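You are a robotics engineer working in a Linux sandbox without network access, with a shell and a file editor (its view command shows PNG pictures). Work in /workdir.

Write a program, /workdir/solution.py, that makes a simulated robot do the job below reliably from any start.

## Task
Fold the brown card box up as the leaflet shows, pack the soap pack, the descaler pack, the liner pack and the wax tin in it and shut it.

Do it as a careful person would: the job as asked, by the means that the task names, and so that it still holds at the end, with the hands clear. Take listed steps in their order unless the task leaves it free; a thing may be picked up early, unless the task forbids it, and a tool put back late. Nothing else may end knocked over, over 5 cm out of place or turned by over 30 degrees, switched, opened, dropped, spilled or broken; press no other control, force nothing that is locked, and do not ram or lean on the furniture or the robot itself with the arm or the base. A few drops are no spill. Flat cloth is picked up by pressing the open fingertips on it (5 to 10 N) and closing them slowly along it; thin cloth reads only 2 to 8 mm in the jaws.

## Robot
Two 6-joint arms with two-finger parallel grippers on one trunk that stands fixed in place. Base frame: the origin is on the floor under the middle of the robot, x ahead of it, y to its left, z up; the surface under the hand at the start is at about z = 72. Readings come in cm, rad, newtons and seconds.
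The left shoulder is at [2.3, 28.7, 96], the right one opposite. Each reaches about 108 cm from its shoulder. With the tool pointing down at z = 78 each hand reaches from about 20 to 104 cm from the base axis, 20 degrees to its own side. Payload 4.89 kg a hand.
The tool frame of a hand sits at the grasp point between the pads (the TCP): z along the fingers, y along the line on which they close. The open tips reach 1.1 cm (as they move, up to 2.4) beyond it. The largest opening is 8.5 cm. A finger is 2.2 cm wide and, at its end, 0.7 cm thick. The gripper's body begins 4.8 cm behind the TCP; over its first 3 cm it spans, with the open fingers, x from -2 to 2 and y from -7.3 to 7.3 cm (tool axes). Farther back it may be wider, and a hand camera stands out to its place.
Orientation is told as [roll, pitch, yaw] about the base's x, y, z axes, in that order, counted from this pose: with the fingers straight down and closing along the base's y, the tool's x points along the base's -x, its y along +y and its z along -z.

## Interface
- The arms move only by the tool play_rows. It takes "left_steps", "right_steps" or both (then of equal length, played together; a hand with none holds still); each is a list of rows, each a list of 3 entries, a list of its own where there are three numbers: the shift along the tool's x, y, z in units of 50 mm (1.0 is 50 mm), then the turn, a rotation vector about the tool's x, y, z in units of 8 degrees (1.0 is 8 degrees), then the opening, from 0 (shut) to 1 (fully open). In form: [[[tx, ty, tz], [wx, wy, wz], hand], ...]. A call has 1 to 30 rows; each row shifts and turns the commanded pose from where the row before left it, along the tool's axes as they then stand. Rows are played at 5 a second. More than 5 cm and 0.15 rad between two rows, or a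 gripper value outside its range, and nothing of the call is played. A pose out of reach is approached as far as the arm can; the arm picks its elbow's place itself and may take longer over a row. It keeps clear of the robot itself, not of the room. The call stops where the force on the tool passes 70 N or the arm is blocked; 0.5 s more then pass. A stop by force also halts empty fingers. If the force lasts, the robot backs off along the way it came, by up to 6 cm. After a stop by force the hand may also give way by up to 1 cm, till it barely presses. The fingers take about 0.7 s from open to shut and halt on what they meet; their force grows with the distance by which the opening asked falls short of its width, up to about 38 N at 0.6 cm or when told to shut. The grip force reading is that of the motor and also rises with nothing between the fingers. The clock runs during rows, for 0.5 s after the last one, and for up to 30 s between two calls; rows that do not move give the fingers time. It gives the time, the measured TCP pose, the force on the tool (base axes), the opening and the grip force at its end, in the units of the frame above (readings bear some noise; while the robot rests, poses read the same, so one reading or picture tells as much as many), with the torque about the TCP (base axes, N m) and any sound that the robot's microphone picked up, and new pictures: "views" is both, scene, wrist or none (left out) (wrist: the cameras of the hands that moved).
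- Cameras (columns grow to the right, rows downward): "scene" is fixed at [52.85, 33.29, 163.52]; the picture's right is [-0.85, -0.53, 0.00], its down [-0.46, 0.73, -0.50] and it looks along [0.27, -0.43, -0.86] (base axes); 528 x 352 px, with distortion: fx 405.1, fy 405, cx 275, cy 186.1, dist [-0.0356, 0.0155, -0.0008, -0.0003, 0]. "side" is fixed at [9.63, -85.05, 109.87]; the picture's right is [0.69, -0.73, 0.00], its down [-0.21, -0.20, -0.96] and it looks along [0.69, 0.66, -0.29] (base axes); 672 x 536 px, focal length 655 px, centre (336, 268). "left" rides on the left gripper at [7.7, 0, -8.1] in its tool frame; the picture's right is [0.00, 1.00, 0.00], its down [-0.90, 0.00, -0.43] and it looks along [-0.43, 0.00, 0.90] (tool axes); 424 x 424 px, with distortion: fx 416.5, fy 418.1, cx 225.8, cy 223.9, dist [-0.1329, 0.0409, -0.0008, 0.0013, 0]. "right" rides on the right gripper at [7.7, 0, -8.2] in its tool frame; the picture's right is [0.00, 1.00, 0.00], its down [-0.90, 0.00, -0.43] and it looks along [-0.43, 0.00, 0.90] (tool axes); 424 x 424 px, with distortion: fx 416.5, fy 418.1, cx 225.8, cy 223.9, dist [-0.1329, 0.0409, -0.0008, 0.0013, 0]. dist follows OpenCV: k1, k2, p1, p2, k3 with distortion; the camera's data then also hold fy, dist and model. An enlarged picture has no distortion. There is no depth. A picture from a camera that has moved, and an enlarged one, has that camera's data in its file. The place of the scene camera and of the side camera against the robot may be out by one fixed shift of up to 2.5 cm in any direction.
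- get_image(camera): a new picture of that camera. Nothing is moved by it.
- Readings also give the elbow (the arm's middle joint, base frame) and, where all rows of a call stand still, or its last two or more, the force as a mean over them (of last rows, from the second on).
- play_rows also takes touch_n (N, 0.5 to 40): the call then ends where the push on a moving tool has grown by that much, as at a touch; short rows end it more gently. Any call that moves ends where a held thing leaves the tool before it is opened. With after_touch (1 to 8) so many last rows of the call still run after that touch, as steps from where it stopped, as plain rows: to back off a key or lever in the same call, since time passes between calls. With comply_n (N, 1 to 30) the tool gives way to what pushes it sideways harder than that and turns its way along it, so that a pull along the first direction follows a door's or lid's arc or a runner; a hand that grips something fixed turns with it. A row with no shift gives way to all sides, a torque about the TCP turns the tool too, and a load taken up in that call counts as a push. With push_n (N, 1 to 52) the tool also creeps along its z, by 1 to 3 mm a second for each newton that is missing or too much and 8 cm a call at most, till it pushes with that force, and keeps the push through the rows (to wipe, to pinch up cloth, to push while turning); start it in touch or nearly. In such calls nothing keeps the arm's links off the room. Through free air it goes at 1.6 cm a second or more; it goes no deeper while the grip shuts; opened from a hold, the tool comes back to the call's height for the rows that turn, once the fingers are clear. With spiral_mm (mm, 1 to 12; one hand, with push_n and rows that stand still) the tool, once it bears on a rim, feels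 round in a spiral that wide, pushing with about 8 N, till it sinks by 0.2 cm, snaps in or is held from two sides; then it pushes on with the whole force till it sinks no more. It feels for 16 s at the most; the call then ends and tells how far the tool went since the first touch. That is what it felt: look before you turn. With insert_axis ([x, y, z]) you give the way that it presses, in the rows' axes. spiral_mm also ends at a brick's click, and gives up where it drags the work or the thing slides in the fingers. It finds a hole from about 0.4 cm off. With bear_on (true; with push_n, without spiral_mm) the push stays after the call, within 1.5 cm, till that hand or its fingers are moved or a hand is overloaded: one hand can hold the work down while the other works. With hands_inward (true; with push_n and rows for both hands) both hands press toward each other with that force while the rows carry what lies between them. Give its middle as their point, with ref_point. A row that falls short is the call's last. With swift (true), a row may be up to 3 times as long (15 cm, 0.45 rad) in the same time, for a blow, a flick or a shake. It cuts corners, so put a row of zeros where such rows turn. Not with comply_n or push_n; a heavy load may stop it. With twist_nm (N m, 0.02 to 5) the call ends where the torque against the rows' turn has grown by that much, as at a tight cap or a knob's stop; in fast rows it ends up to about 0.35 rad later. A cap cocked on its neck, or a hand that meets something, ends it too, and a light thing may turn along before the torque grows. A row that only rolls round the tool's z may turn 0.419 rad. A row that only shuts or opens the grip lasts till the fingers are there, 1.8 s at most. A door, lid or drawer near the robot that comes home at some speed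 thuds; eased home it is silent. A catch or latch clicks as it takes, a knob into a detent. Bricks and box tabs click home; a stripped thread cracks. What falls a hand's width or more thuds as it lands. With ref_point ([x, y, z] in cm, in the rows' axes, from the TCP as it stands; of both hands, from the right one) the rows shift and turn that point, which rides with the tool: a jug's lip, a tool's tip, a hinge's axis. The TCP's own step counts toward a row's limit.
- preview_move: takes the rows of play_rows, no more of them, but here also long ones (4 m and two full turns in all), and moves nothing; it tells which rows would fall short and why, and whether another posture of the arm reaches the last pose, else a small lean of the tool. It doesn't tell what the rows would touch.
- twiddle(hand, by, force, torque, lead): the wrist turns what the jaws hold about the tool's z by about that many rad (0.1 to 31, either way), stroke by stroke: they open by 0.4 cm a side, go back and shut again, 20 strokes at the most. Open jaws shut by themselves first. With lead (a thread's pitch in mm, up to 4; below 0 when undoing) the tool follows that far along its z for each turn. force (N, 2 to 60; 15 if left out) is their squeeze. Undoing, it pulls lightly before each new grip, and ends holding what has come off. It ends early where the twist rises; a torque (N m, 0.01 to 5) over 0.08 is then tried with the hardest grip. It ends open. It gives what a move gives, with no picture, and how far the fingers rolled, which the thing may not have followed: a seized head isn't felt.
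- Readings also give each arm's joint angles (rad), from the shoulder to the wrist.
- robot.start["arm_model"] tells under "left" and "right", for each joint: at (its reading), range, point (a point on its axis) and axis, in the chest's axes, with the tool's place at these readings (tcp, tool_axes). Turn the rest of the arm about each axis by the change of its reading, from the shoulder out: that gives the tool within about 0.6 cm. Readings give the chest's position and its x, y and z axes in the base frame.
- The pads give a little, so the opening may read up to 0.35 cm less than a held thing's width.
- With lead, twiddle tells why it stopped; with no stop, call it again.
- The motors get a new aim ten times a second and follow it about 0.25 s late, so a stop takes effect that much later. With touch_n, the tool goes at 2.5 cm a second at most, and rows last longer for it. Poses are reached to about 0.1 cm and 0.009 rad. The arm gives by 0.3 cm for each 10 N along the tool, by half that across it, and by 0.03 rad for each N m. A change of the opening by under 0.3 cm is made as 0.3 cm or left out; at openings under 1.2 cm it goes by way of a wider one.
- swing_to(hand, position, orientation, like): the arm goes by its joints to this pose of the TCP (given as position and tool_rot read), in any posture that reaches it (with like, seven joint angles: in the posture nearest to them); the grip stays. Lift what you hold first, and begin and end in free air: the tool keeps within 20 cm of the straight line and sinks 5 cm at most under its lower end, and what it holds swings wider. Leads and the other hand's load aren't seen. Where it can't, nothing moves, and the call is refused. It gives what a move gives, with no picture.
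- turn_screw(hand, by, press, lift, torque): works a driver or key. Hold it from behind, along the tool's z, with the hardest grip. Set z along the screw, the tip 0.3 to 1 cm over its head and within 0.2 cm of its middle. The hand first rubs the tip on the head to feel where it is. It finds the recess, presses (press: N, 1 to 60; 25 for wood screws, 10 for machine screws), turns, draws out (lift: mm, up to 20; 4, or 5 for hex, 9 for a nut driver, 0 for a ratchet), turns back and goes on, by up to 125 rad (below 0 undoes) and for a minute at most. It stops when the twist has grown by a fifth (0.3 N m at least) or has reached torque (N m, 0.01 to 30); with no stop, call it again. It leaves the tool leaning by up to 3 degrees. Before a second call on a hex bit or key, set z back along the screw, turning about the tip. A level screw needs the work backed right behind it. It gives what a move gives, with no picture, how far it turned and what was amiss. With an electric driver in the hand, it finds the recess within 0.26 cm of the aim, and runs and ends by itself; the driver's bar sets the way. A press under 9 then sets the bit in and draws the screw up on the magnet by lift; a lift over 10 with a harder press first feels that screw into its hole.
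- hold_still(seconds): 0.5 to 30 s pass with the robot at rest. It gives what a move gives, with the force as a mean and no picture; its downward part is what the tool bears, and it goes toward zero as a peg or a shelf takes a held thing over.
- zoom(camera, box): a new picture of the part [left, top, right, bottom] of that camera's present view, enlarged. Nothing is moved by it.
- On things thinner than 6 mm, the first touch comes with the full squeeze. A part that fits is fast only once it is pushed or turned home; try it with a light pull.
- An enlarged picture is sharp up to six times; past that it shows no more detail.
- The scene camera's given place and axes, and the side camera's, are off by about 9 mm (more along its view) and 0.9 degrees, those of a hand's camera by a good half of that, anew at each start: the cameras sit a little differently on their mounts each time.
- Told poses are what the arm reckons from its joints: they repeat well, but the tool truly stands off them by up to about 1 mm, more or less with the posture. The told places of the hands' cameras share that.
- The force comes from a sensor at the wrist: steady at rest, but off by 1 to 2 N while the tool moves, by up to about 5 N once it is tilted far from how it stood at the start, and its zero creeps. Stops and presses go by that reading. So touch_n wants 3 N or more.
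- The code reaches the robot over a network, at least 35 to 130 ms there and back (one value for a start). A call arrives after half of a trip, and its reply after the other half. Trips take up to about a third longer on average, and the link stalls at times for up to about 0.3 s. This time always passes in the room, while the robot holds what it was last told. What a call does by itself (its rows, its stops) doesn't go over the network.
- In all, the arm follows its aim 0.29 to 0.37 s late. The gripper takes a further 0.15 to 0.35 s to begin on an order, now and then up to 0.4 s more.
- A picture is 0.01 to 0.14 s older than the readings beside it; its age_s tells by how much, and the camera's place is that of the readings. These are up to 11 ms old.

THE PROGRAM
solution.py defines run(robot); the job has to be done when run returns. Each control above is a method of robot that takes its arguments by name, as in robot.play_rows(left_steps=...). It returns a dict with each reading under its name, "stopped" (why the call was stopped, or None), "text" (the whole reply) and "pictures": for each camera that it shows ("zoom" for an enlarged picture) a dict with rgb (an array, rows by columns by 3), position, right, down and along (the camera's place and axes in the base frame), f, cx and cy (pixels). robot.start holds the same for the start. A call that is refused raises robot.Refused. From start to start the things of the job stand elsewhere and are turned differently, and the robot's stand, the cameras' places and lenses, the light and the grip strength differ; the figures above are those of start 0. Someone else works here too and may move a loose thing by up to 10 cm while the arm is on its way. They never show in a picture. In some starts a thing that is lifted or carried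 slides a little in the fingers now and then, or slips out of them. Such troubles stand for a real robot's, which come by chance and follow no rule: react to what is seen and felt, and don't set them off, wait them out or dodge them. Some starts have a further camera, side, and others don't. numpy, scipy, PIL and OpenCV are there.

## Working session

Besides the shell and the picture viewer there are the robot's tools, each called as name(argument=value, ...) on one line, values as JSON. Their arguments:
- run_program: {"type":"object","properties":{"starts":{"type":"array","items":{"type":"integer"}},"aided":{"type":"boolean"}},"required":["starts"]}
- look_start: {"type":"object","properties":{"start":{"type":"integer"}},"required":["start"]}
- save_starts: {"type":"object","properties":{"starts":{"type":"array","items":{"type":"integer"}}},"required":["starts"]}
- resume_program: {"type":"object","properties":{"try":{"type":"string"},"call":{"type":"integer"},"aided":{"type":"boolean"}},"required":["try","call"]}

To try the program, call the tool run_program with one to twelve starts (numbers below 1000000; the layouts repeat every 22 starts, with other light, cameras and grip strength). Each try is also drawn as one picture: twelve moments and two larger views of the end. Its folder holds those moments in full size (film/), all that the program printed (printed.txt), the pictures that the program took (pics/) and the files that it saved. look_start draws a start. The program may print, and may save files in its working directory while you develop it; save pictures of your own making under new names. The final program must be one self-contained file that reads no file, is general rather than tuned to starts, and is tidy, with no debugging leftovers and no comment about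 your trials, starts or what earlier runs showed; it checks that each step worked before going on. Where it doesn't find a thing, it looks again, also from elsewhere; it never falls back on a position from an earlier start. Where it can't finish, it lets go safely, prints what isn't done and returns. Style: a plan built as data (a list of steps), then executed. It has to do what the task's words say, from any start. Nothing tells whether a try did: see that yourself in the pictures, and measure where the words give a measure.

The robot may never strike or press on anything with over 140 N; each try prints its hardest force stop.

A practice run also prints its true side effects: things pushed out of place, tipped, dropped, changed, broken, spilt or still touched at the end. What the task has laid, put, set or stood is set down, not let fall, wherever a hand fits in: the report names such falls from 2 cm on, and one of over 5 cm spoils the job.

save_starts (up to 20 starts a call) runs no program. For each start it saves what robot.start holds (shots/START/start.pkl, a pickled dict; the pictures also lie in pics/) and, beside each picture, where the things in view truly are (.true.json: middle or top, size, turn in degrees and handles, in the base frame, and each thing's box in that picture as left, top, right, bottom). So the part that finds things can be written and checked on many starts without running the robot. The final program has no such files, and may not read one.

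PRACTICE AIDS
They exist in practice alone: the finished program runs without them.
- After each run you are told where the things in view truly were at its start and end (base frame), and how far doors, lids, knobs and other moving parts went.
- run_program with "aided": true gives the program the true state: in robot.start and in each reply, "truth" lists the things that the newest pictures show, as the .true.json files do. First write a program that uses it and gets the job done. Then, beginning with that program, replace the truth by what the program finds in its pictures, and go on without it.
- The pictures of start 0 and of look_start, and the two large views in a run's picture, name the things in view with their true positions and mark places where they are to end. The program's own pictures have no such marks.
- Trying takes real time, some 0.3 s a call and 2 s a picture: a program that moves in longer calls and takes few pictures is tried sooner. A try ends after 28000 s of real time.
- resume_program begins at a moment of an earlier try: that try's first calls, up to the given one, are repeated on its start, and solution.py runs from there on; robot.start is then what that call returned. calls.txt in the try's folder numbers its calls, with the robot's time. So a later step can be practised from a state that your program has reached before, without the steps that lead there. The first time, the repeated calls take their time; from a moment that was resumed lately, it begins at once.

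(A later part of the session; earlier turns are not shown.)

```bash
cd /workdir && diff -ru src_051 src
```

```text
diff -ru src_051/d_eyes.py src/d_eyes.py
--- src_051/d_eyes.py	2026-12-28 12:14:38.614428081 +0000
+++ src/d_eyes.py	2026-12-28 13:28:13.321086284 +0000
@@ -29,6 +29,14 @@
     return np.nan_to_num(np.clip(2 * brownness(colour) - 1, -1, 1))
 
 
+def item_evidence(item, colour):
+    """1 on the item's colour, less on white, 0 on the other items, and below 0 on table and card."""
+    evidence = np.nan_to_num(np.interp(colour[..., :2] @ BROWN / (BROWN @ BROWN), (-0.6, -0.2, 0.5), (0.5, -0.4, -0.6)))
+    for other in ITEMS:
+        evidence[other.coloured(colour)] = other == item
+    return evidence
+
+
 def foreignness(profiles):
     """Along lines that start outside a thing: 0 on table and card, 1 on other colours and on white."""
     tint, light = profiles[..., :2], profiles[..., 2]
@@ -212,29 +220,31 @@
                 return place
         return None
 
-    def find_tumbled(self, item, views, box):
-        """The place, however tilted, at which the item's outline covers most of its colour and least
-        of the card in these pictures; or None if it is not in or beside the box."""
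+    def find_tumbled(self, item, views, frame):
+        """The place, however tilted, at which the item's outline covers most of its colours and least
+        of the card in these pictures; or None if it is not in or beside the box at `frame`."""
         grid = table_grid(0.5, 2.5)
-        grid = grid[abs(box.to_local(grid)[..., :2]).max(axis=-1) < SIDE + 9]
-        votes = sum(1.0 * item.coloured(self.colour_at(view, grid)) for view in views)
+        grid = grid[abs(frame.to_local(grid)[..., :2]).max(axis=-1) < SIDE + 9]
+        votes = np.sum([item.coloured(self.colour_at(view, grid)) for view in views], axis=0)
         if np.sum(votes > 1) < 12:
             return None
-        middle = np.median(grid[votes > votes.max() / 2], axis=0)
-        cuts, size = [], (120, 120)
+        middle, size, cuts = np.median(grid[votes > votes.max() / 2], axis=0), (120, 120), []
+
+        def pixels(view, points):
+            return view.pixels(view.project(points, self.mount[view.hand])).T
+
         for view in views:
-            corner = view.pixels(view.project(middle, self.mount[view.hand])).round() - size[0] / 2
+            corner = pixels(view, middle).round() - size[0] / 2
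             colour = view.at_pixels(np.indices(size) + corner[:, None, None]) - self.table[view.hand]
             if item.coloured(colour).any():
-                cuts.append((view, corner, np.where(item.coloured(colour), 2, -np.nan_to_num(brownness(colour), nan=0.3).clip(0, 1))))
+                cuts.append((view, corner, item_evidence(item, colour)))
 
         def placed(x):
             return place_at(middle[:2] + x[:2], *x[2:5], 90 * round(x[5]))
 
         def misfit(x):
             solid = item.parts(placed(x))[0]
-            return -sum(np.sum(evidence * stamp([view.pixels(view.project(solid, self.mount[view.hand])).T - corner], size))
-                        for view, corner, evidence in cuts)
+            return -sum(np.sum(evidence * stamp([pixels(view, solid) - corner], size)) for view, corner, evidence in cuts)
 
         bounds = [(-2.5, 2.5), (-2.5, 2.5), (-180, 180), (0, 4), (0, 95), (0, 1)]
         return placed(differential_evolution(misfit, bounds, maxiter=80, tol=0.003, seed=0, polish=False).x)
diff -ru src_051/e_layout.py src/e_layout.py
--- src_051/e_layout.py	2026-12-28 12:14:38.614448701 +0000
+++ src/e_layout.py	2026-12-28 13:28:13.325016494 +0000
@@ -3,7 +3,7 @@
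 WORK_YAW = 180.0   # the front wall toward the left hand and the lid toward the right one
 MIDDLE = (0, 7, 0)
 WING = 20.2        # where along the lid its wings are folded
-WIDE = 2.2         # how much wider than a thing the fingers come down round it
+SLACKS = 2.2, 1.2  # how much wider than a thing the fingers come down round it: with room, and in a tight spot
 LOW = 1.6          # the height at which things are carried over bare table
 BLANK = np.array([(u, v, 0) for u in np.linspace(-13.5, 13.5, 10) for v in np.linspace(-19, 33, 18)
                   if abs(u) < 8.5 or -14.5 < v < 29])
@@ -19,7 +19,7 @@
 
 Lift = namedtuple("Lift", "side pusher camera holder axes")
 Slide = namedtuple("Slide", "hand camera path")
-Grip = namedtuple("Grip", "hand axes width offset", defaults=((0, 0, 0),))
+Grip = namedtuple("Grip", "hand axes width slack offset laid")   # laid: the axes that tip a thing on edge over
 
 
 def other(hand):
@@ -31,8 +31,9 @@
     points = [part[0] - UP * 100 for part in parts[:1]]
     for part in parts:
         if part[:, 2].max() > TABLE + 1:
-            for a, b in itertools.combinations(part[1::2], 2):
-                points += list(np.linspace(a, b, 2 + int(np.linalg.norm(b - a) / 0.8)))
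+            for layer in (part[1::2], (part[::2] + part[1::2]) / 2):
+                for a, b in itertools.combinations(layer, 2):
+                    points += list(np.linspace(a, b, 2 + int(np.linalg.norm(b - a) / 0.8)))
     return np.array(points)
 
 
@@ -50,6 +51,11 @@
     return frame_of(place).tip(point, grip.axes, grip.width)._replace(gap=min(grip.width + slack, OPEN))
 
 
+def laid_over(grip):
+    """The grip as it is when the item is set down."""
+    return grip if grip.laid is None else grip._replace(axes=grip.laid, offset=np.zeros(3), laid=None)
+
+
 class Layout:
     """Chooses places, ways and holds that the arms reach and that keep clear of the room's things."""
 
@@ -159,17 +165,23 @@
         return max(4 - spare, 0) + 4 * max(1 - free, 0) + 3 * self.intrusion(hand, pose, 1)
 
     def grips(self, item, place, obstacles):
-        """The ways to take an item, each with its cost; the best first."""
-        options = []
-        for hand, bearing, tilt in itertools.product(HANDS, range(0, 360, 30 if item.round else 90), (0, 20, 32, 42)):
+        """The ways to take an item; the best first. A tumbled one is taken from above, by faces that stand upright."""
+        options, rising = [], yawed(place["rising"])[:, 0]
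+        middle = UP * max(np.ptp(item.parts(place)[0][:, 2]) / 2 - 1.6, 0)
+        bearings = [b for b in range(0, 360, 30 if item.round else 90) if place["tilt"] < 30 or b % 180 == place["rising"]]
+        styles = [(tilt, np.zeros(3)) for tilt in (0, 20, 32, 42)]
+        if place["tilt"]:
+            styles = [(0, aside * rising + higher * UP) for aside in (0, 0.7, -0.7) for higher in (0, 0.7)]
+        for hand, bearing, (tilt, offset), slack in itertools.product(HANDS, bearings, styles, SLACKS):
             way, lengthwise = (cos(bearing), sin(bearing)), not item.round and bearing % 180 == 90
-            grip = Grip(hand, tool_axes(way, way, tilt), item.size[0 if lengthwise else 1])
-            pose = grip_pose(place, grip, WIDE)
+            laid = tool_axes(way, rising, 42) if place["tilt"] > 45 else None
+            grip = Grip(hand, tool_axes(way, way, tilt), item.size[0 if lengthwise else 1], slack, middle + offset, laid)
+            pose = grip_pose(place, grip, slack)
             roll = abs(self.reach[hand].posture(pose.p, pose.R)[2])
             cost = self.awkwardness(hand, pose, obstacles) + tilt / 6 + 4 * lengthwise + roll / 90 + (hand == "right")
             if cost < np.inf:
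-                options.append((cost, grip))
-        return sorted(options, key=lambda option: option[0])
+                options.append((cost + 3 * (SLACKS[0] - slack) + 2 * abs(offset).sum(), grip))
+        return [grip for _, grip in sorted(options, key=lambda option: option[0])]
 
     def spare_spot(self, place, grip, keep_off, obstacles):
         """A free place to set an item down with this grip, best where an upright hand can take it again."""
@@ -185,7 +197,7 @@
             for offset in (0, 45, -45):
                 bearing = heading(self.reach[grip.hand].shoulder - spot) + offset
                 goal = place_at(spot, bearing - heading(grip.axes[:, 0]))
-                if self.awkwardness(grip.hand, grip_pose(goal, grip, WIDE), obstacles) < 4:
+                if all(self.awkwardness(g.hand, grip_pose(goal, g, g.slack), obstacles) < 4 for g in (grip, laid_over(grip))):
                     return goal
         return None
 
diff -ru src_051/f_work.py src/f_work.py
--- src_051/f_work.py	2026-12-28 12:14:38.614507971 +0000
+++ src/f_work.py	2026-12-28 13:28:35.393414858 +0000
@@ -19,7 +19,7 @@
     def __init__(self, robot):
         self.arms, self.eyes = Arms(robot), Eyes()
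         self.box = dict.fromkeys(PANELS, 0.0)
-        self.places, self.packed = {}, []
+        self.places, self.packed, self.dropped = {}, [], set()
         self.layout = self.home = self.load = None
         self.asides = itertools.cycle((0, 6, 3))
 
@@ -110,11 +110,16 @@
 
     def review(self):
         """Look anew at the box's creases and at all the loose things."""
-        self.watch({name: self.box[name] for name in MAIN_CREASES})
+        near_views = self.watch({name: self.box[name] for name in MAIN_CREASES})
         unpacked = [item for item in ITEMS if item not in self.packed]
         views = self.scan() if unpacked else []
         for item in unpacked:
-            self.places[item] = self.eyes.find_item(item, views, self.beside(item)) or self.places[item]
+            place = self.eyes.find_item(item, views, self.beside(item))
+            if self.box["front wall"] > 80 and (not place or near(frame_of(place), self.frame, SIDE + 7)):
+                tumbled = self.eyes.find_tumbled(item, near_views + views, self.frame)
+                if tumbled and (not place or tumbled["tilt"] > 25 or abs(tumbled["z"] - place["z"]) > 0.9):
+                    place = tumbled
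+            self.places[item] = place or self.places[item]
 
     def confirm(self, hand):
         """Make sure that the box still lies where it was last seen."""
@@ -158,19 +163,18 @@
             if not grip:
                 return False
             hand = grip.hand
-            self.arms.travel({hand: grip_pose(place, grip, WIDE, 4), other(hand): PARK[other(hand)]})
+            self.arms.travel({hand: grip_pose(place, grip, grip.slack, 4), other(hand): PARK[other(hand)]})
             seen, share = self.eyes.fit_item(item, place, self.look(hand), self.beside(item), CLOSE_UP)
-            if share > 0.5 and near(frame_of(seen), frame_of(place), 1.5, 15):
+            if not place["tilt"] and share > 0.5 and near(frame_of(seen), frame_of(place), 1.5, 15):
+                place = self.places[item] = seen
                 break
-            if unmoved and share > 0.1:   # the hand's shadow blurs the outline, but it was just seen here from above
-                seen = place
+            if place["tilt"] or (unmoved and share > 0.1):   # shade blurs the outline, but it was just seen here
                 break
             self.locate(item, hand)
             unmoved = near(frame_of(self.places[item]), frame_of(place), 0.7)
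         else:
             raise Trouble(f"the {item.name} does not lie where it was seen")
-        self.places[item] = seen
-        touched = self.arms.go(hand, *(grip_pose(seen, grip, WIDE, z) for z in (3, 0)), touch_n=6, step=0.5)
+        touched = self.arms.go(hand, *(grip_pose(place, grip, grip.slack, z) for z in (3, 0)), touch_n=6, step=0.5)
         require(not touched, f"the fingers met something beside the {item.name}")
         self.load = item, grip
         self.arms.go(hand, Pose(gap=grip.width + 0.6, rows=4), Pose(gap=grip.width - SQUEEZE, rows=6))
@@ -199,9 +203,13 @@
             if share > 0.6:
                 grip = grip._replace(offset=-frame_of(route[0]).to_local(frame_of(seen).origin))
         self.carry(grip, route + [{**goal, "z": min(route[-1]["z"], 3.4)}])
+        if grip.laid is not None:
+            grip = laid_over(grip)
+            self.carry(grip, [{**goal, "z": 2.0}])
         self.arms.go(grip.hand, grip_pose(goal, grip, -SQUEEZE, -0.4), touch_n=4, step=0.4, carrying=True)
         borne = self.arms.pose(grip.hand).p[2] - grip_pose(goal, grip, 0).p[2] > 1.2
         self.places[item] = {**goal, "z": goal["z"] + 2 * borne}
+        self.dropped.discard(item)
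         self.let_go()
 
     def let_go(self):
@@ -214,10 +222,11 @@
         """After trouble: set down what is carried, open what pinches, and draw both hands back."""
         arms = self.arms
         if self.load:
-            hand = self.load[1].hand
-            aim = arms.aim[hand]
+            item, grip = self.load
+            aim = arms.aim[grip.hand]
+            self.dropped.add(item)
             if self.holding():
-                arms.go(hand, raised(aim, TABLE + 0.3 + tip_reach(aim.gap) - aim.p[2]), touch_n=4, step=0.4)
+                arms.go(grip.hand, raised(aim, TABLE + 0.3 + tip_reach(aim.gap) - aim.p[2]), touch_n=4, step=0.4)
             return self.let_go()
         for hand in HANDS:
             aim, now = arms.aim[hand], arms.pose(hand)
diff -ru src_051/g_steps.py src/g_steps.py
--- src_051/g_steps.py	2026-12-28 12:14:38.614487091 +0000
+++ src/g_steps.py	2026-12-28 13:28:13.329956173 +0000
@@ -18,12 +18,13 @@
 
 
 def grips_on(work, item):
-    return [grip for _, grip in work.layout.grips(item, work.places[item], work.obstacles(item))]
+    return work.layout.grips(item, work.places[item], work.obstacles(item))
 
 
 def packing_grip(work, item):
-    """The best upright grip across the item's width, or None."""
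-    return next((g for g in grips_on(work, item) if g.axes[2, 2] < -0.999 and g.width == item.size[1]), None)
+    """The best upright grip across the width of an item that lies flat, or None."""
+    grips = [] if work.places[item]["tilt"] else grips_on(work, item)
+    return next((grip for grip in grips if grip.axes[2, 2] < -0.999 and grip.width == item.size[1]), None)
 
 
 def set_aside(work, item, keep_off):
@@ -277,10 +278,10 @@
 def pack(work, item):
     """Take an item with an upright hand and set it on its spot in the box."""
     spot = work.frame.to_world((*item.spot, 0))
-    astray = np.linalg.norm((frame_of(work.places[item]).origin - spot)[:2]) > 1
+    astray = item in work.dropped or np.linalg.norm((frame_of(work.places[item]).origin - spot)[:2]) > 1
+    if astray and not packing_grip(work, item):
+        set_aside(work, item, work.frame.to_world(FINGER_ROOM))
     if not work.inside(item) or (astray and packing_grip(work, item)):
-        if not packing_grip(work, item):
-            set_aside(work, item, work.frame.to_world(FINGER_ROOM))
         require(work.take(item, lambda: packing_grip(work, item)), f"no hand reaches the {item.name}")
         grip = work.load[1]
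         goals = [place_at(spot, work.frame.yaw + item.grip_yaw + half - heading(grip.axes[:, 1]), CARD) for half in (0, 180)]
```

```bash
cd /workdir && cat src/a_head.py src/b_arms.py src/c_model.py
```

```text
"""Fold the brown card box, pack the four things in it and shut it.

Lengths are in cm, angles in degrees and forces in N. Places on the box are (u, v, z) from the
middle of its base: u toward its right side, v toward the lid and z up from the table.
"""
import itertools
import re
from collections import namedtuple

import cv2
import numpy as np
from scipy import ndimage
from scipy.optimize import differential_evolution, least_squares
from scipy.spatial.distance import cdist
from scipy.spatial.transform import Rotation

HANDS = ("left", "right")
TABLE = 72.0
OPEN = 8.5
UP = np.array([0.0, 0.0, 1.0])
DOWN = np.diag([-1.0, 1.0, -1.0])


class Trouble(Exception):
    """A step did not go as it should."""


def require(condition, trouble):
    if not condition:
        raise Trouble(trouble)


# ---------------------------------------------------------------- geometry

def vec(*values):
    return np.array(values, float)


def unit(v):
    return np.asarray(v, float) / np.linalg.norm(v)


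def sin(angle):
    return np.sin(np.radians(angle))


def cos(angle):
    return np.cos(np.radians(angle))


def heading(v):
    return np.degrees(np.arctan2(v[1], v[0]))


def wrap(angle, middle=0.0, period=360.0):
    return (angle - middle + period / 2) % period - period / 2 + middle


def turn(axis, angle):
    return Rotation.from_rotvec(unit(axis) * np.radians(angle)).as_matrix()


def yawed(angle):
    return np.array([[cos(angle), -sin(angle), 0], [sin(angle), cos(angle), 0], [0, 0, 1]])


def tool_axes(camera, lean=(1, 0), tilt=0.0):
    """Fingers down with the camera toward `camera`, then the wrist leant by `tilt` toward `lean`."""
    return turn((-lean[1], lean[0], 0), tilt) @ yawed(heading(camera) + 180) @ DOWN


def tip_reach(gap):
    """How far the fingertips reach beyond the TCP at this opening."""
    return float(np.interp(gap / OPEN, [0, 0.25, 0.5, 0.75, 1], [2.4, 2.35, 2.15, 1.75, 1.1]))


# A place of the TCP, the tool's axes, the opening, and the least number of rows to get there.
Pose = namedtuple("Pose", "p R gap rows", defaults=(None, None, None, 1))
STILL = Pose(rows=3)


def raised(pose, height):
    return pose._replace(p=pose.p + UP * height)


class Frame:
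    """A place and a turn on the table, or at a height above it."""

    def __init__(self, x, y, yaw, z=0.0):
        self.origin, self.yaw, self.axes = vec(x, y, TABLE + z), float(yaw), yawed(yaw)

    def to_world(self, points):
        return np.asarray(points, float) @ self.axes.T + self.origin

    def to_local(self, points):
        return (np.asarray(points, float) - self.origin) @ self.axes

    def tip(self, point, axes, gap=0.0, offset=(0, 0, 0), rows=1):
        """The pose that puts the fingertips' middle (plus `offset`, in tool axes) on `point`."""
        R = self.axes @ axes
        return Pose(self.to_world(point) - R @ (vec(0, 0, tip_reach(gap)) + offset), R, gap, rows)


# ---------------------------------------------------------------- arms

CROSSING = 27.0


class Reach:
    """What one arm reaches with its elbow up and its wrist pointing outward."""

    def __init__(self, model, chest):
        point, axis = np.array(model["point"]), np.array(model["axis"])
        self.shoulder = point[0] + chest
        normal = axis[1]
        self.upper, self.fore = (np.linalg.norm(np.cross(point[b] - point[a], normal)) for a, b in ((1, 3), (3, 4)))
        self.offset = (point[5] - point[0]) @ normal
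        self.wrist = abs((point[6] - point[5]) @ axis[5])
        self.tool = abs((model["tcp"] - point[5]) @ axis[6])
        self.roll_limit = np.degrees(model["range"][6][1])

    def wrist_joints(self, p, R):
        """The arm's bearing, and its three wrist joints from the shoulder, the forearm's end first."""
        last = p - self.tool * R[:, 2] - self.shoulder
        bearing = heading(last) - np.degrees(np.arcsin(self.offset / max(np.hypot(*last[:2]), 15.0)))
        normal = vec(-sin(bearing), cos(bearing), 0)
        middle = last - self.wrist * unit(np.cross(R[:, 2], normal))
        return bearing, middle - self.offset * normal, middle, last

    def posture(self, p, R):
        """The arm's bearing, its span from shoulder to wrist and the roll of its last joint."""
        bearing, first, middle, last = self.wrist_joints(p, R)
        return bearing, np.linalg.norm(first), heading((middle - last) @ R)

    def balls(self, pose):
        """The middles and radii of balls that cover the hand, the wrist and the forearm."""
        hand = [(0, 0, -7, 3.5), (0, 0, -13, 4.2), (0, 0, -19, 4.2), (7.7, 0, -9.7, 2.6), (-4, 0, -10, 2.4)]
        for s in (1, -1):
            hand += [(x, s * (pose.gap / 2 + 0.6), tip_reach(pose.gap) - 0.7, 0.7) for x in (-0.5, 0.5)]
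            hand += [(0, s * (pose.gap / 2 + 1.2), -2, 1.5), (0, s * (3.9 + pose.gap / 9), -6.5, 2.4)]
        hand = np.array(hand)
        _, first, middle, last = self.wrist_joints(pose.p, pose.R)
        span = np.linalg.norm(first)
        along = (span ** 2 + self.upper ** 2 - self.fore ** 2) / (2 * span)
        rise = np.sqrt(max(self.upper ** 2 - along ** 2, 0))
        elbow = first / span * along + unit(np.cross(first, np.cross(UP, first))) * rise
        arm = self.shoulder + np.array([last, middle, (first + middle) / 2, *np.linspace(first, elbow, 7)])
        return np.concatenate([hand[:, :3] @ pose.R.T + pose.p, arm]), np.append(hand[:, 3], [5.5] * len(arm))

    def margin(self, poses):
        """The least reach to spare over these poses; four degrees of roll count as a centimetre."""
        spare = []
        for pose in poses:
            _, span, roll = self.posture(pose.p, pose.R)
            spare.append(min(self.upper + self.fore - span, span - 22, (self.roll_limit - abs(roll)) / 4))
        return min(spare)

    def split(self, p, R):
        """The tool's axes as a lean and a yaw, so that blending them never passes the roll limit."""
        axis = np.cross(-UP, R[:, 2])
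        size = np.linalg.norm(axis)
        lean = axis / size * np.arctan2(size, -R[2, 2]) if size > 1e-9 else np.zeros(3)
        upright = Rotation.from_rotvec(lean).as_matrix().T @ R @ DOWN
        bearing, _, roll = self.posture(p, R)
        return np.append(lean, np.radians(wrap(heading(upright[:, 0]), bearing + roll)))

    @staticmethod
    def join(parts):
        return Rotation.from_rotvec(parts[:3]).as_matrix() @ yawed(np.degrees(parts[3])) @ DOWN


def room_between(a, b):
    """The least distance between two sets of balls."""
    return np.min(cdist(a[0], b[0]) - a[1][:, None] - b[1])


class Arms:
    """Both arms, moved by absolute poses. `aim` is what each was last told."""

    def __init__(self, robot):
        self.robot, self.reading, self.clicks = robot, robot.start, 0
        chest = np.array(robot.start["chest position"])
        self.reach = {h: Reach(robot.start["arm_model"][h], chest) for h in HANDS}
        self.aim = {h: self.pose(h) for h in HANDS}
        self.zero = {h: np.zeros(3) for h in HANDS}

    def call(self, name, **arguments):
        try:
            reply = getattr(self.robot, name)(**arguments)
        except self.robot.Refused as refusal:
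            raise Trouble(f"{name} was refused: {refusal}")
        if "left_position" in reply:
            self.reading = reply
        self.clicks += sum(line.count("click") for line in reply["text"].split("\n") if line.startswith("heard"))
        return reply

    def pose(self, hand):
        R = Rotation.from_euler("xyz", self.reading[hand + "_tool_rot"]).as_matrix() @ DOWN
        return Pose(vec(*self.reading[hand + "_position"]), R, float(np.clip(self.gap(hand), 0, OPEN)))

    def balls(self, hand):
        return self.reach[hand].balls(self.pose(hand))

    def gap(self, hand):
        return self.reading[hand + "_finger_gap"]

    def force(self, hand):
        return self.reading.get(hand + "_mean force", self.reading[hand + "_force"]) - self.zero[hand]

    def rows(self, ways, step):
        """Each hand's way cut into equally many short rows, starting at its aim."""
        rows = {hand: [self.aim[hand]] for hand in ways}
        for targets in itertools.zip_longest(*ways.values(), fillvalue=Pose()):
            legs, count = {}, 1
            for hand, target in zip(ways, targets):
                a = rows[hand][-1]
                b = Pose(*(old if new is None else new for old, new in zip(a, target)))
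                qa, qb = (self.reach[hand].split(q.p, q.R) for q in (a, b))
                swing = np.linalg.norm((qb - qa)[:3]) + abs(qb[3] - qa[3])
                count = max(count, b.rows, np.linalg.norm(b.p - a.p) / step, swing / 0.14)
                legs[hand] = a, b, qa, qb
            count = int(np.ceil(count - 1e-6))
            for hand, (a, b, qa, qb) in legs.items():
                rows[hand] += [Pose(a.p + (b.p - a.p) * k, Reach.join(qa + (qb - qa) * k), b.gap)
                               for k in np.arange(1, count + 1) / count]
        return rows

    def move(self, ways, step=3.0, carrying=False, **options):
        """Play each hand's list of poses. Tells whether the move was ended by the touch asked for."""
        rows = self.rows(ways, step)
        total = len(next(iter(rows.values()))) - 1
        for first in range(0, total, 30):
            last = min(total, first + 30)
            steps = {hand + "_steps": [[(a.R.T @ (b.p - a.p) / 5).tolist(),
                                        (Rotation.from_matrix(a.R.T @ b.R).as_rotvec(degrees=True) / 8).tolist(),
                                        float(b.gap / OPEN)]
                                       for a, b in zip(way[first:last], way[first + 1:last + 1])]
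                     for hand, way in rows.items()}
            reply = self.call("play_rows", views="none", **steps, **options)
            stop = reply["stopped"] or next((key for key in reply if "out of reach" in key), None)
            if not stop:
                self.aim.update({hand: way[last] for hand, way in rows.items()})
                continue
            row = re.search(r"row (\d+)", stop)
            done = min(first + int(row.group(1)), last) if row else last
            if reply["stopped"]:   # a stop slackens the hand at rest, too
                rows = {hand: rows.get(hand, [self.aim[hand]] * (total + 1)) for hand in HANDS}
            self.aim.update({hand: self.pose(hand)._replace(gap=way[done].gap) for hand, way in rows.items()})
            if "held thing left" in stop and not carrying:
                return self.move({h: way[min(done + 1, total):] for h, way in rows.items()}, step, **options)
            if "as much as was asked" in stop:
                return True
            raise Trouble(stop)
        return False

    def go(self, hand, *poses, **options):
        return self.move({hand: poses}, **options)

    def settle(self, *hands):
        """In free air: zero the force, and take the aim from where the hand has come to rest."""
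        for hand in hands:
            aim, actual = self.aim[hand], self.pose(hand)
            if np.linalg.norm(self.force(hand) + self.zero[hand]) < 7:
                self.zero[hand] = self.zero[hand] + self.force(hand)
                if np.linalg.norm(actual.p - aim.p) > 0.13:
                    aim = aim._replace(p=actual.p)
                if Rotation.from_matrix(actual.R.T @ aim.R).magnitude() > 0.015:
                    aim = aim._replace(R=actual.R)
                self.aim[hand] = aim

    def above(self, hand, pose):
        """The pose lifted to the crossing height, or as far as the arm reaches."""
        lifted = [Pose(vec(*pose.p[:2], max(pose.p[2], TABLE + z)), pose.R, pose.gap) for z in (CROSSING, 21, 15, 12)]
        return next((q for q in lifted if self.reach[hand].margin([q]) > 0.7), lifted[-1])

    def nearest(self, hand, pose):
        """The pose, drawn toward the shoulder till the arm reaches it."""
        inward = unit((self.reach[hand].shoulder - pose.p) * (1, 1, 0))
        drawn = [pose._replace(p=pose.p + inward * length) for length in range(0, 40, 2)]
        return next((q for q in drawn if self.reach[hand].margin([q]) > 1), pose)

    def apart(self, ways):
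        """The least room between the two arms while they play these poses."""
        rows = self.rows({hand: ways.get(hand, []) for hand in HANDS}, 4.8)
        return min(room_between(*(self.reach[hand].balls(pose) for hand, pose in zip(HANDS, pair)))
                   for pair in zip(*rows.values()))

    def ascent(self, hand, pose):
        """The way up from a pose to the height at which the hand crosses over things."""
        above = self.above(hand, pose)
        if above.p[2] >= TABLE + CROSSING:
            return [above]
        return [above, self.nearest(hand, raised(above, TABLE + CROSSING - above.p[2]))]

    def travel(self, targets):
        """Up, across and down to each hand's target: together, or one after the other where that is roomier."""
        ways = {hand: self.ascent(hand, self.aim[hand]) + self.ascent(hand, target)[::-1] + [target, STILL]
                for hand, target in targets.items()}
        orders = [ways] + [{**ways, late: [Pose()] * 2 + ways[late]} for late in ways if len(ways) > 1]
        self.move(max(orders, key=lambda order: min(self.apart(order), 3)), step=4.8)
        self.settle(*targets)


# ---------------------------------------------------------------- the things

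CARD = 0.3
SIDE, WALL, LID = 8.4, 4.9, 15.8   # the base's half size, a wall's height and the lid's length, crease to crease
FRONT, BACK, RIGHT, LEFT = (0, -1), (0, 1), (1, 0), (-1, 0)
TABS = 2
NAMED = {1: "right", -1: "left"}


def mirrored(half):
    return half + [(-u, v) for u, v in half]


def panel_table():
    """Per panel of the flat blank: its parent, the way it points, its crease's distance and its outline."""
    panels = {
        "base": (None, None, None, mirrored([(8.5, -8.4), (8.5, 8.4)])),
        "front wall": ("base", (0, -1), 8.4, mirrored([(8.6, -8.4), (8.6, -13.3)])),
        "wall top": ("front wall", (0, -1), 13.3, mirrored([(8.2, -13.3), (8.2, -13.95)])),
        "inner wall": ("wall top", (0, -1), 13.95, mirrored([(8.3, -13.95), (8.05, -18.7)])),
        "back wall": ("base", (0, 1), 8.4, mirrored([(8.6, 8.4), (8.6, 13.3)])),
        "lid": ("back wall", (0, 1), 13.3, mirrored([(8.2, 13.3), (8.2, 29.1)])),
        "flap": ("lid", (0, 1), 29.1, mirrored([(7.8, 29.1), (6.5, 33.1)])),
    }
    wing = [(8.05, 13.7), (9.9, 14.7), (11.3, 16.5), (12.25, 18.5), (12.25, 26.8), (8.05, 28.5)]
    for s, name in NAMED.items():
        panels[name + " side"] = ("base", (s, 0), 8.4, [(s * u, v) for u in (8.4, 13.5) for v in (-8.02, 8.02)])
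        panels[name + " wing"] = ("lid", (s, 0), 8.05, [(s * u, v) for u, v in wing])
        panels[name + " tab"] = ("inner wall", (0, -1), 18.7, [(s * u, v) for u in (2.95, 6.45) for v in (-18.7, -19)])
        for end, e, far in (("back", 1, 13.67), ("front", -1, 14.04)):
            ear = [(8.8, 8.02), (13.32, 8.02), (13.32, far - 2), (12.3, far), (8.8, far)]
            panels[f"{name} {end} ear"] = (name + " side", (0, e), 8.02, [(s * u, e * v) for u, v in ear])
    return panels


def prism(outline, height):
    return np.array([(u, v, z) for u, v in outline for z in (0.0, height)])


PANELS = panel_table()
SLABS = {name: prism(panel[3], CARD) for name, panel in PANELS.items()}


def frame_of(state):
    return Frame(state["x"], state["y"], state["yaw"], state.get("z", 0))


def place_at(point, yaw, z=0.0, tilt=0.0, rising=0):
    """An item's place: its middle, its turn and the height of its lowest point. One that has
    tumbled is tilted, and rises toward a bearing counted from its length."""
    return dict(x=point[0], y=point[1], yaw=yaw, z=z, tilt=tilt, rising=rising)


def box_parts(state):
    """The corners of every panel, for the box's place (x, y, yaw) and its creases' angles."""
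    frame = frame_of(state)
    placed = {"base": (frame.axes, frame.origin)}
    for name, (parent, way, distance, _) in PANELS.items():
        if parent:
            R, t = placed[parent]
            crease = vec(way[0] * distance, way[1] * distance, CARD / 2)
            bend = turn((way[1], -way[0], 0), state[name])
            placed[name] = R @ bend, t + R @ (crease - bend @ crease)
    return [SLABS[name] @ R.T + t for name, (R, t) in placed.items()]


class Item(namedtuple("Item", "name size tint spot grip_yaw")):
    """A thing to pack: its size, its colour against the table, its place in the box and the
    direction there, from u, in which the fingers close on it. A round thing is as long as wide."""

    @property
    def round(self):
        return self.size[0] == self.size[1]

    def parts(self, state):
        length, width, height = self.size
        if self.round:
            outline = [(width / 2 * cos(a), width / 2 * sin(a)) for a in range(0, 360, 20)]
        else:
            outline = mirrored([(length / 2, -width / 2), (length / 2, width / 2)])
        solid = prism(outline, height) - UP * height / 2
        solid = solid @ turn(yawed(state["rising"])[:, 1], state["tilt"])
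        return [frame_of(state).to_world(solid - UP * solid[:, 2].min())]

    def coloured(self, colour):
        tint = np.nan_to_num(colour[..., :2])
        return tint @ unit(self.tint) > np.maximum(0.45, 0.93 * np.linalg.norm(tint, axis=-1))

    def distance(self, state, points):
        """How far these points lie outside it, seen from above."""
        beyond = abs(frame_of(state).to_local(points)[..., :2]) - np.divide(self.size[:2], 2)
        return np.linalg.norm(np.maximum(beyond, 0), axis=-1)


ITEMS = (
    Item("wax tin", (5.4, 5.4, 1.9), (0.9, 0.0), (3.1, 4.0), 0),
    Item("descaler pack", (6.6, 4.2, 1.9), (0.42, -1.1), (-3.4, 3.4), 90),
    Item("soap pack", (6.8, 4.5, 2.0), (-1.1, 0.55), (3.2, -2.9), 0),
    Item("liner pack", (7.0, 4.4, 2.0), (0.12, 1.4), (-3.2, -2.8), 0),
)
```

```bash
cd /workdir && cat src/d_eyes.py
```

```text
# ---------------------------------------------------------------- eyes

BROWN = vec(0.145, 0.20)   # the card's colour against the table's, as log(R/G) and log(G/B)
MOUNT_SPREAD = vec(0.4, 0.4, 0.4, 0.008, 0.008, 0.008)


def table_grid(step, height=0.0):
    x, y = np.meshgrid(np.arange(15, 125, step), np.arange(-85, 65, step), indexing="ij")
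    return np.stack([x, y, np.full(x.shape, TABLE + height)], axis=-1)


def stamp(outlines, size):
    """A picture that is 1 within these convex outlines of (row, column) points."""
    picture = np.zeros(size, np.float32)
    for outline in outlines:
        cv2.fillConvexPoly(picture, cv2.convexHull(np.int32(outline[:, ::-1] * 16)), 1, shift=4)
    return picture


def brownness(colour):
    """0 on the table and 1 on the card; NaN on other colours."""
    along = colour[..., :2] @ BROWN / (BROWN @ BROWN)
    across = colour[..., :2] @ unit((BROWN[1], -BROWN[0]))
    return np.where((along > -0.4) & (along < 2.2) & (abs(across) < 0.1), along, np.nan)


def card_evidence(colour):
    """1 on the card, -1 on the table and 0 on other colours."""
    return np.nan_to_num(np.clip(2 * brownness(colour) - 1, -1, 1))


def item_evidence(item, colour):
    """1 on the item's colour, less on white, 0 on the other items, and below 0 on table and card."""
    evidence = np.nan_to_num(np.interp(colour[..., :2] @ BROWN / (BROWN @ BROWN), (-0.6, -0.2, 0.5), (0.5, -0.4, -0.6)))
    for other in ITEMS:
        evidence[other.coloured(colour)] = other == item
    return evidence


def foreignness(profiles):
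    """Along lines that start outside a thing: 0 on table and card, 1 on other colours and on white."""
    tint, light = profiles[..., :2], profiles[..., 2]
    along = np.clip(tint @ BROWN / (BROWN @ BROWN), -0.15, 1.4)
    coloured = np.linalg.norm(tint - along[..., None] * BROWN, axis=-1) / 0.15 - 0.3
    white = (light - light[:, :3].mean(axis=1, keepdims=True)) / 0.25 - 0.3
    return np.maximum.accumulate(np.clip(np.maximum(coloured, white), 0, 1), axis=1)


class View:
    """A picture of a hand's camera, as log(R/G), log(G/B) and log(G), with the fingers and the `balls`
    of the other arm blanked out. Places in it are (x/z, y/z) in the camera's axes."""

    def __init__(self, hand, picture, pose, balls):
        self.hand, self.picture = hand, picture
        self.position = vec(*picture["position"])
        self.axes = Rotation.from_matrix([picture[k] for k in ("right", "down", "along")]).as_matrix()
        light = np.log(cv2.GaussianBlur(np.float32(picture["rgb"]), (0, 0), 0.8) + 4)
        self.colour = np.dstack([light[..., :2] - light[..., 1:], light[..., 1]])
        ring = [(cos(a), sin(a), 0) for a in range(0, 360, 30)] @ self.axes
        blanked = [middle + radius * ring for middle, radius in zip(*balls) if (middle - self.position) @ self.axes[2] > 5]
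        for side in (1, -1):
            finger = [(x, side * (pose.gap / 2 + y), z) for x in (-1.6, 1.6)
                      for z, wide in ((tip_reach(pose.gap) + 0.3, 1.8), (-3, 3)) for y in (-0.5, wide)]
            blanked.append(finger @ pose.R.T + pose.p)
        outlines = [self.pixels(self.project(points, np.zeros(6))).T for points in blanked]
        self.colour[stamp(outlines, light.shape[:2]) > 0] = np.nan

    def project(self, points, mount):
        local = ((points - self.position) @ self.axes.T - mount[:3]) @ Rotation.from_rotvec(mount[3:]).as_matrix()
        return local[..., :2] / np.maximum(local[..., 2:], 1.0)

    def pixels(self, places):
        x, y = np.moveaxis(np.clip(places, -1, 1), -1, 0)
        k1, k2, p1, p2, k3 = self.picture["dist"]
        r2 = x * x + y * y
        scale = 1 + r2 * (k1 + r2 * (k2 + r2 * k3))
        column = self.picture["cx"] + self.picture["f"] * (x * scale + 2 * p1 * x * y + p2 * (r2 + 2 * x * x))
        row = self.picture["cy"] + self.picture["fy"] * (y * scale + p1 * (r2 + 2 * y * y) + 2 * p2 * x * y)
        return np.array([row, column]) - 0.5

    def at_pixels(self, pixels):
        return np.stack([ndimage.map_coordinates(self.colour[..., k], pixels, order=1, cval=np.nan)
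                         for k in range(3)], axis=-1)

    def sample(self, places):
        """The colour at these places; NaN outside the picture."""
        return self.at_pixels(self.pixels(places))


Marks = namedtuple("Marks", "start end share normal found asked")


class Eyes:
    """Fits outlines of convex parts to the pictures of the hands' cameras."""

    def __init__(self):
        self.mount = {hand: np.zeros(6) for hand in HANDS}
        self.table = {}

    def learn_table(self, views):
        """The commonest colour in each camera's pictures is the table's."""
        for hand in {view.hand for view in views}:
            tints = np.concatenate([v.colour[::3, ::3, :2].reshape(-1, 2) for v in views if v.hand == hand])
            edges = np.arange(-0.3, 0.7, 0.01)
            counts = ndimage.gaussian_filter(np.histogram2d(*tints.T, bins=[edges, edges])[0], 2)
            self.table[hand] = vec(*edges[list(np.unravel_index(counts.argmax(), counts.shape))] + 0.005, 0)

    def colour_at(self, view, points):
        return view.sample(view.project(points, self.mount[view.hand])) - self.table[view.hand]

    def marks(self, view, parts, beside, signal, window):
        """Points along the parts' common outline, clear of the parts `beside` them,
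        and where the picture shows the outline near each point."""
        own, parts = sum(map(len, parts)), [*parts, *beside]
        corners = view.project(np.concatenate(parts), self.mount[view.hand])
        pixel, reach = 1 / view.picture["f"], window / view.picture["f"]
        firsts = np.cumsum([0] + [len(part) for part in parts])
        hulls = [a + cv2.convexHull(np.float32(corners[a:b] / pixel), returnPoints=False)[:, 0]
                 for a, b in zip(firsts, firsts[1:])]
        start, end = np.concatenate(hulls), np.concatenate([np.roll(hull, -1) for hull in hulls])
        along = corners[end] - corners[start]
        length = np.linalg.norm(along, axis=1) + 1e-9
        normals = along[:, ::-1] * (1, -1) / length[:, None]
        offsets = np.sum(normals * corners[start], axis=1)
        hull_starts = np.cumsum([0] + [len(hull) for hull in hulls[:-1]])

        def covered(places):
            return (np.maximum.reduceat(places @ normals.T - offsets, hull_starts, axis=-1) < 0).any(axis=-1)

        counts = np.minimum(np.round(length / (4 * pixel)), 80).astype(int) * (start < own)
        edge = np.repeat(np.arange(len(start)), counts)
        share = np.concatenate([(np.arange(n) + 0.5) / max(n, 1) for n in counts])[:, None]
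        solid = np.concatenate(parts)
        place = view.project(solid[start[edge]] * (1 - share) + solid[end[edge]] * share, self.mount[view.hand])
        normal = normals[edge]
        keep = covered(place - reach * normal) & (abs(place) < 0.6).all(axis=1)
        for out in (0.3 * pixel, reach / 2, reach):
            keep &= ~covered(place + out * normal)
        edge, share, place, normal = edge[keep], share[keep], place[keep], normal[keep]
        steps = np.linspace(reach, -reach, 4 * window + 1)
        colour = view.sample(place[:, None] + steps[:, None] * normal[:, None]) - self.table[view.hand]
        level, seen = signal(colour), np.isfinite(colour).all(axis=(1, 2))
        outer, inner = level[:, :3].mean(axis=1), level[:, -3:].mean(axis=1)
        good = seen & (inner > 0.6) & (outer < 0.4) & (inner - outer > 0.5)
        filled = (level[good] - (inner + outer)[good, None] / 2) * 2 / (inner - outer)[good, None] + 0.5
        shift = (np.clip(np.nan_to_num(filled, nan=1), 0, 1).mean(axis=1) - 0.5) * len(steps) * (steps[0] - steps[1])
        return Marks(start[edge[good]], end[edge[good]], share[good], normal[good],
                     place[good] + shift[:, None] * normal[good], seen.sum())

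    def fit(self, shape, state, spread, views, signal, windows=(16, 8, 5, 4), calibrate=(), beside=()):
        """Adjust the entries of `state` named in `spread`, and the mounts of the hands in `calibrate`,
        till the shape's outline lies on the pictures. Gives the new state and the share that fits."""
        names, guess = list(spread), vec(*(state[name] for name in spread))
        scale = np.concatenate([list(spread.values())] + [MOUNT_SPREAD] * len(calibrate))

        def unpack(x):
            values = x * scale
            mounts = {**self.mount, **dict(zip(calibrate, values[len(names):].reshape(-1, 6)))}
            return {**state, **dict(zip(names, guess + values[:len(names)]))}, mounts

        def errors(x, marks):
            trial, mounts = unpack(x)
            solid, pixels = np.concatenate(shape(trial)), []
            for view, m in zip(views, marks):
                place = view.project(solid[m.start] * (1 - m.share) + solid[m.end] * m.share, mounts[view.hand])
                pixels.append(np.sum((place - m.found) * m.normal, axis=1) * view.picture["f"])
            return np.concatenate(pixels + [x])

        x = np.concatenate([np.zeros(len(names))] + [self.mount[hand] / MOUNT_SPREAD for hand in calibrate])
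        for window in windows:
            marks = [self.marks(view, shape(unpack(x)[0]), beside, signal, window) for view in views]
            x = least_squares(errors, x, args=(marks,), loss="cauchy", f_scale=window / 4, max_nfev=12).x
            self.mount = unpack(x)[1]
        close = np.sum(abs(errors(x, marks)[:-len(x)]) < 2)
        return unpack(x)[0], close / max(sum(m.asked for m in marks), 20)

    def search_box(self, state, views):
        """The place on the whole table where the box's footprint matches best."""
        grid = table_grid(1.0)
        seen = np.float32(np.clip(sum(card_evidence(self.colour_at(view, grid)) for view in views), -1, 1))
        found = []
        for yaw in range(-180, 180, 3):
            parts = box_parts({**state, "x": 37, "y": 37, "yaw": yaw})
            score = cv2.filter2D(seen, -1, stamp([p[:, :2] for p in parts], (75, 75)), borderType=cv2.BORDER_CONSTANT)
            found.append((score.max(), *grid.reshape(-1, 3)[score.argmax(), :2], yaw))
        return {**state, **dict(zip(("x", "y", "yaw"), max(found)[1:]))}

    def search_angle(self, state, name, angles, views):
        """Which of these angles of a crease matches the pictures best; in doubt, the one it has."""
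        places = (np.stack(np.mgrid[:424, :424], axis=-1) - 212) / 400
        seen = [card_evidence(view.sample(places) - self.table[view.hand]) for view in views]

        def match(angle):
            parts = box_parts({**state, name: angle})
            shapes = ([view.project(p, self.mount[view.hand]) * 400 + 212 for p in parts] for view in views)
            return sum(np.sum(s * stamp(shape, s.shape)) for s, shape in zip(seen, shapes)) - 3 * abs(angle - state[name])

        return max([state[name], *angles], key=match)

    def fit_item(self, item, place, views, beside, windows):
        spread = dict(x=1.2, y=1.2) if item.round else dict(x=1.2, y=1.2, yaw=12)
        return self.fit(item.parts, place, spread, views, foreignness, windows, beside=beside)

    def find_item(self, item, views, beside):
        """The item's place, on the table or else on top of another item; or None."""
        for floor in (0.0, 2.0):
            grid, tried, found = table_grid(0.4, floor + item.size[2] - 0.5), [], []
            for view in views:
                labels = ndimage.label(item.coloured(self.colour_at(view, grid)), np.ones((3, 3)))[0]
                areas = np.bincount(labels.ravel()) * 0.4 ** 2
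                for label in np.flatnonzero((areas > 3) & (areas < 55)):
                    middle, sides, yaw = cv2.minAreaRect(np.float32(grid[labels == label][:, :2]))
                    borne = not floor or any(np.hypot(*(part.mean(axis=0)[:2] - middle)) < 6 for part in beside)
                    if borne and all(np.hypot(*np.subtract(middle, other)) > 0.6 for other in tried):
                        tried.append(middle)
                        guess = place_at(middle, yaw + 90 * (sides[1] > sides[0]), floor)
                        found.append(self.fit_item(item, guess, views, beside, (11, 8, 6, 5)))
            place, share = max(found, key=lambda result: result[1], default=(None, 0))
            if share > 0.55:
                return place
        return None

    def find_tumbled(self, item, views, frame):
        """The place, however tilted, at which the item's outline covers most of its colours and least
        of the card in these pictures; or None if it is not in or beside the box at `frame`."""
        grid = table_grid(0.5, 2.5)
        grid = grid[abs(frame.to_local(grid)[..., :2]).max(axis=-1) < SIDE + 9]
        votes = np.sum([item.coloured(self.colour_at(view, grid)) for view in views], axis=0)
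        if np.sum(votes > 1) < 12:
            return None
        middle, size, cuts = np.median(grid[votes > votes.max() / 2], axis=0), (120, 120), []

        def pixels(view, points):
            return view.pixels(view.project(points, self.mount[view.hand])).T

        for view in views:
            corner = pixels(view, middle).round() - size[0] / 2
            colour = view.at_pixels(np.indices(size) + corner[:, None, None]) - self.table[view.hand]
            if item.coloured(colour).any():
                cuts.append((view, corner, item_evidence(item, colour)))

        def placed(x):
            return place_at(middle[:2] + x[:2], *x[2:5], 90 * round(x[5]))

        def misfit(x):
            solid = item.parts(placed(x))[0]
            return -sum(np.sum(evidence * stamp([pixels(view, solid) - corner], size)) for view, corner, evidence in cuts)

        bounds = [(-2.5, 2.5), (-2.5, 2.5), (-180, 180), (0, 4), (0, 95), (0, 1)]
        return placed(differential_evolution(misfit, bounds, maxiter=80, tol=0.003, seed=0, polish=False).x)


class Room:
    """Where the table begins, and how far each place over it lies from things that are not the job's.
    A place is free if bare table is seen through it in any picture."""

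    LAYER = 5.0

    def __init__(self, eyes, views, own_parts):
        grid = table_grid(1.0)
        self.corner = grid[0, 0, :2]
        bare = [self.bare_table(eyes.colour_at(view, grid)) for view in views]
        own = stamp([part[:, :2] - self.corner for part in own_parts], grid.shape[:2]) > 0
        free = np.any(bare, axis=0) | ndimage.binary_dilation(own, iterations=3)
        ahead = abs(grid[0, :, 1] + 18) < 28
        first = 1 + np.max(np.flatnonzero(free[:55, ahead].mean(axis=1) < 0.75), initial=0)
        self.edge = grid[first, 0, 0] - 1.3
        free[5:first + 2] = True
        labels = ndimage.label(~free)[0]
        free |= (np.bincount(labels.ravel()) < 7)[labels]
        layers = [ndimage.distance_transform_edt(free)]
        for height in self.LAYER * np.arange(1, 6):
            for view, seen in zip(views, bare):
                eye = view.position - UP * TABLE
                behind = eye + (grid - UP * TABLE - eye) * eye[2] / (eye[2] - height)
                free |= ndimage.map_coordinates(seen, np.moveaxis(behind[..., :2] - self.corner, -1, 0), order=0)
            layers.append(ndimage.distance_transform_edt(free))
        self.distance = np.array(layers + [np.full(free.shape, 50.0)])

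    @staticmethod
    def bare_table(colour):
        """The wide, even stretches of the table's colour."""
        level = colour[..., :2] @ BROWN / (BROWN @ BROWN)
        even = (abs(level) < 0.5) & (abs(colour[..., :2] @ unit((BROWN[1], -BROWN[0]))) < 0.08)
        for axis in (0, 1):
            even &= abs(np.diff(colour[..., 2], axis=axis, prepend=np.nan)) < 0.15
            even &= abs(np.diff(level, axis=axis, prepend=np.nan)) < 0.25
        labels, count = ndimage.label(ndimage.binary_opening(even, np.ones((2, 2))))
        wide = [k for k in range(1, count + 1) if np.sum(labels == k) > 200 and np.median(level[labels == k]) > -0.25]
        return np.isin(labels, wide)

    def clearance(self, points):
        x, y, z = np.moveaxis(np.asarray(points) - (*self.corner, TABLE), -1, 0)
        return ndimage.map_coordinates(self.distance, [z // self.LAYER, x, y], order=1, mode="nearest")
```

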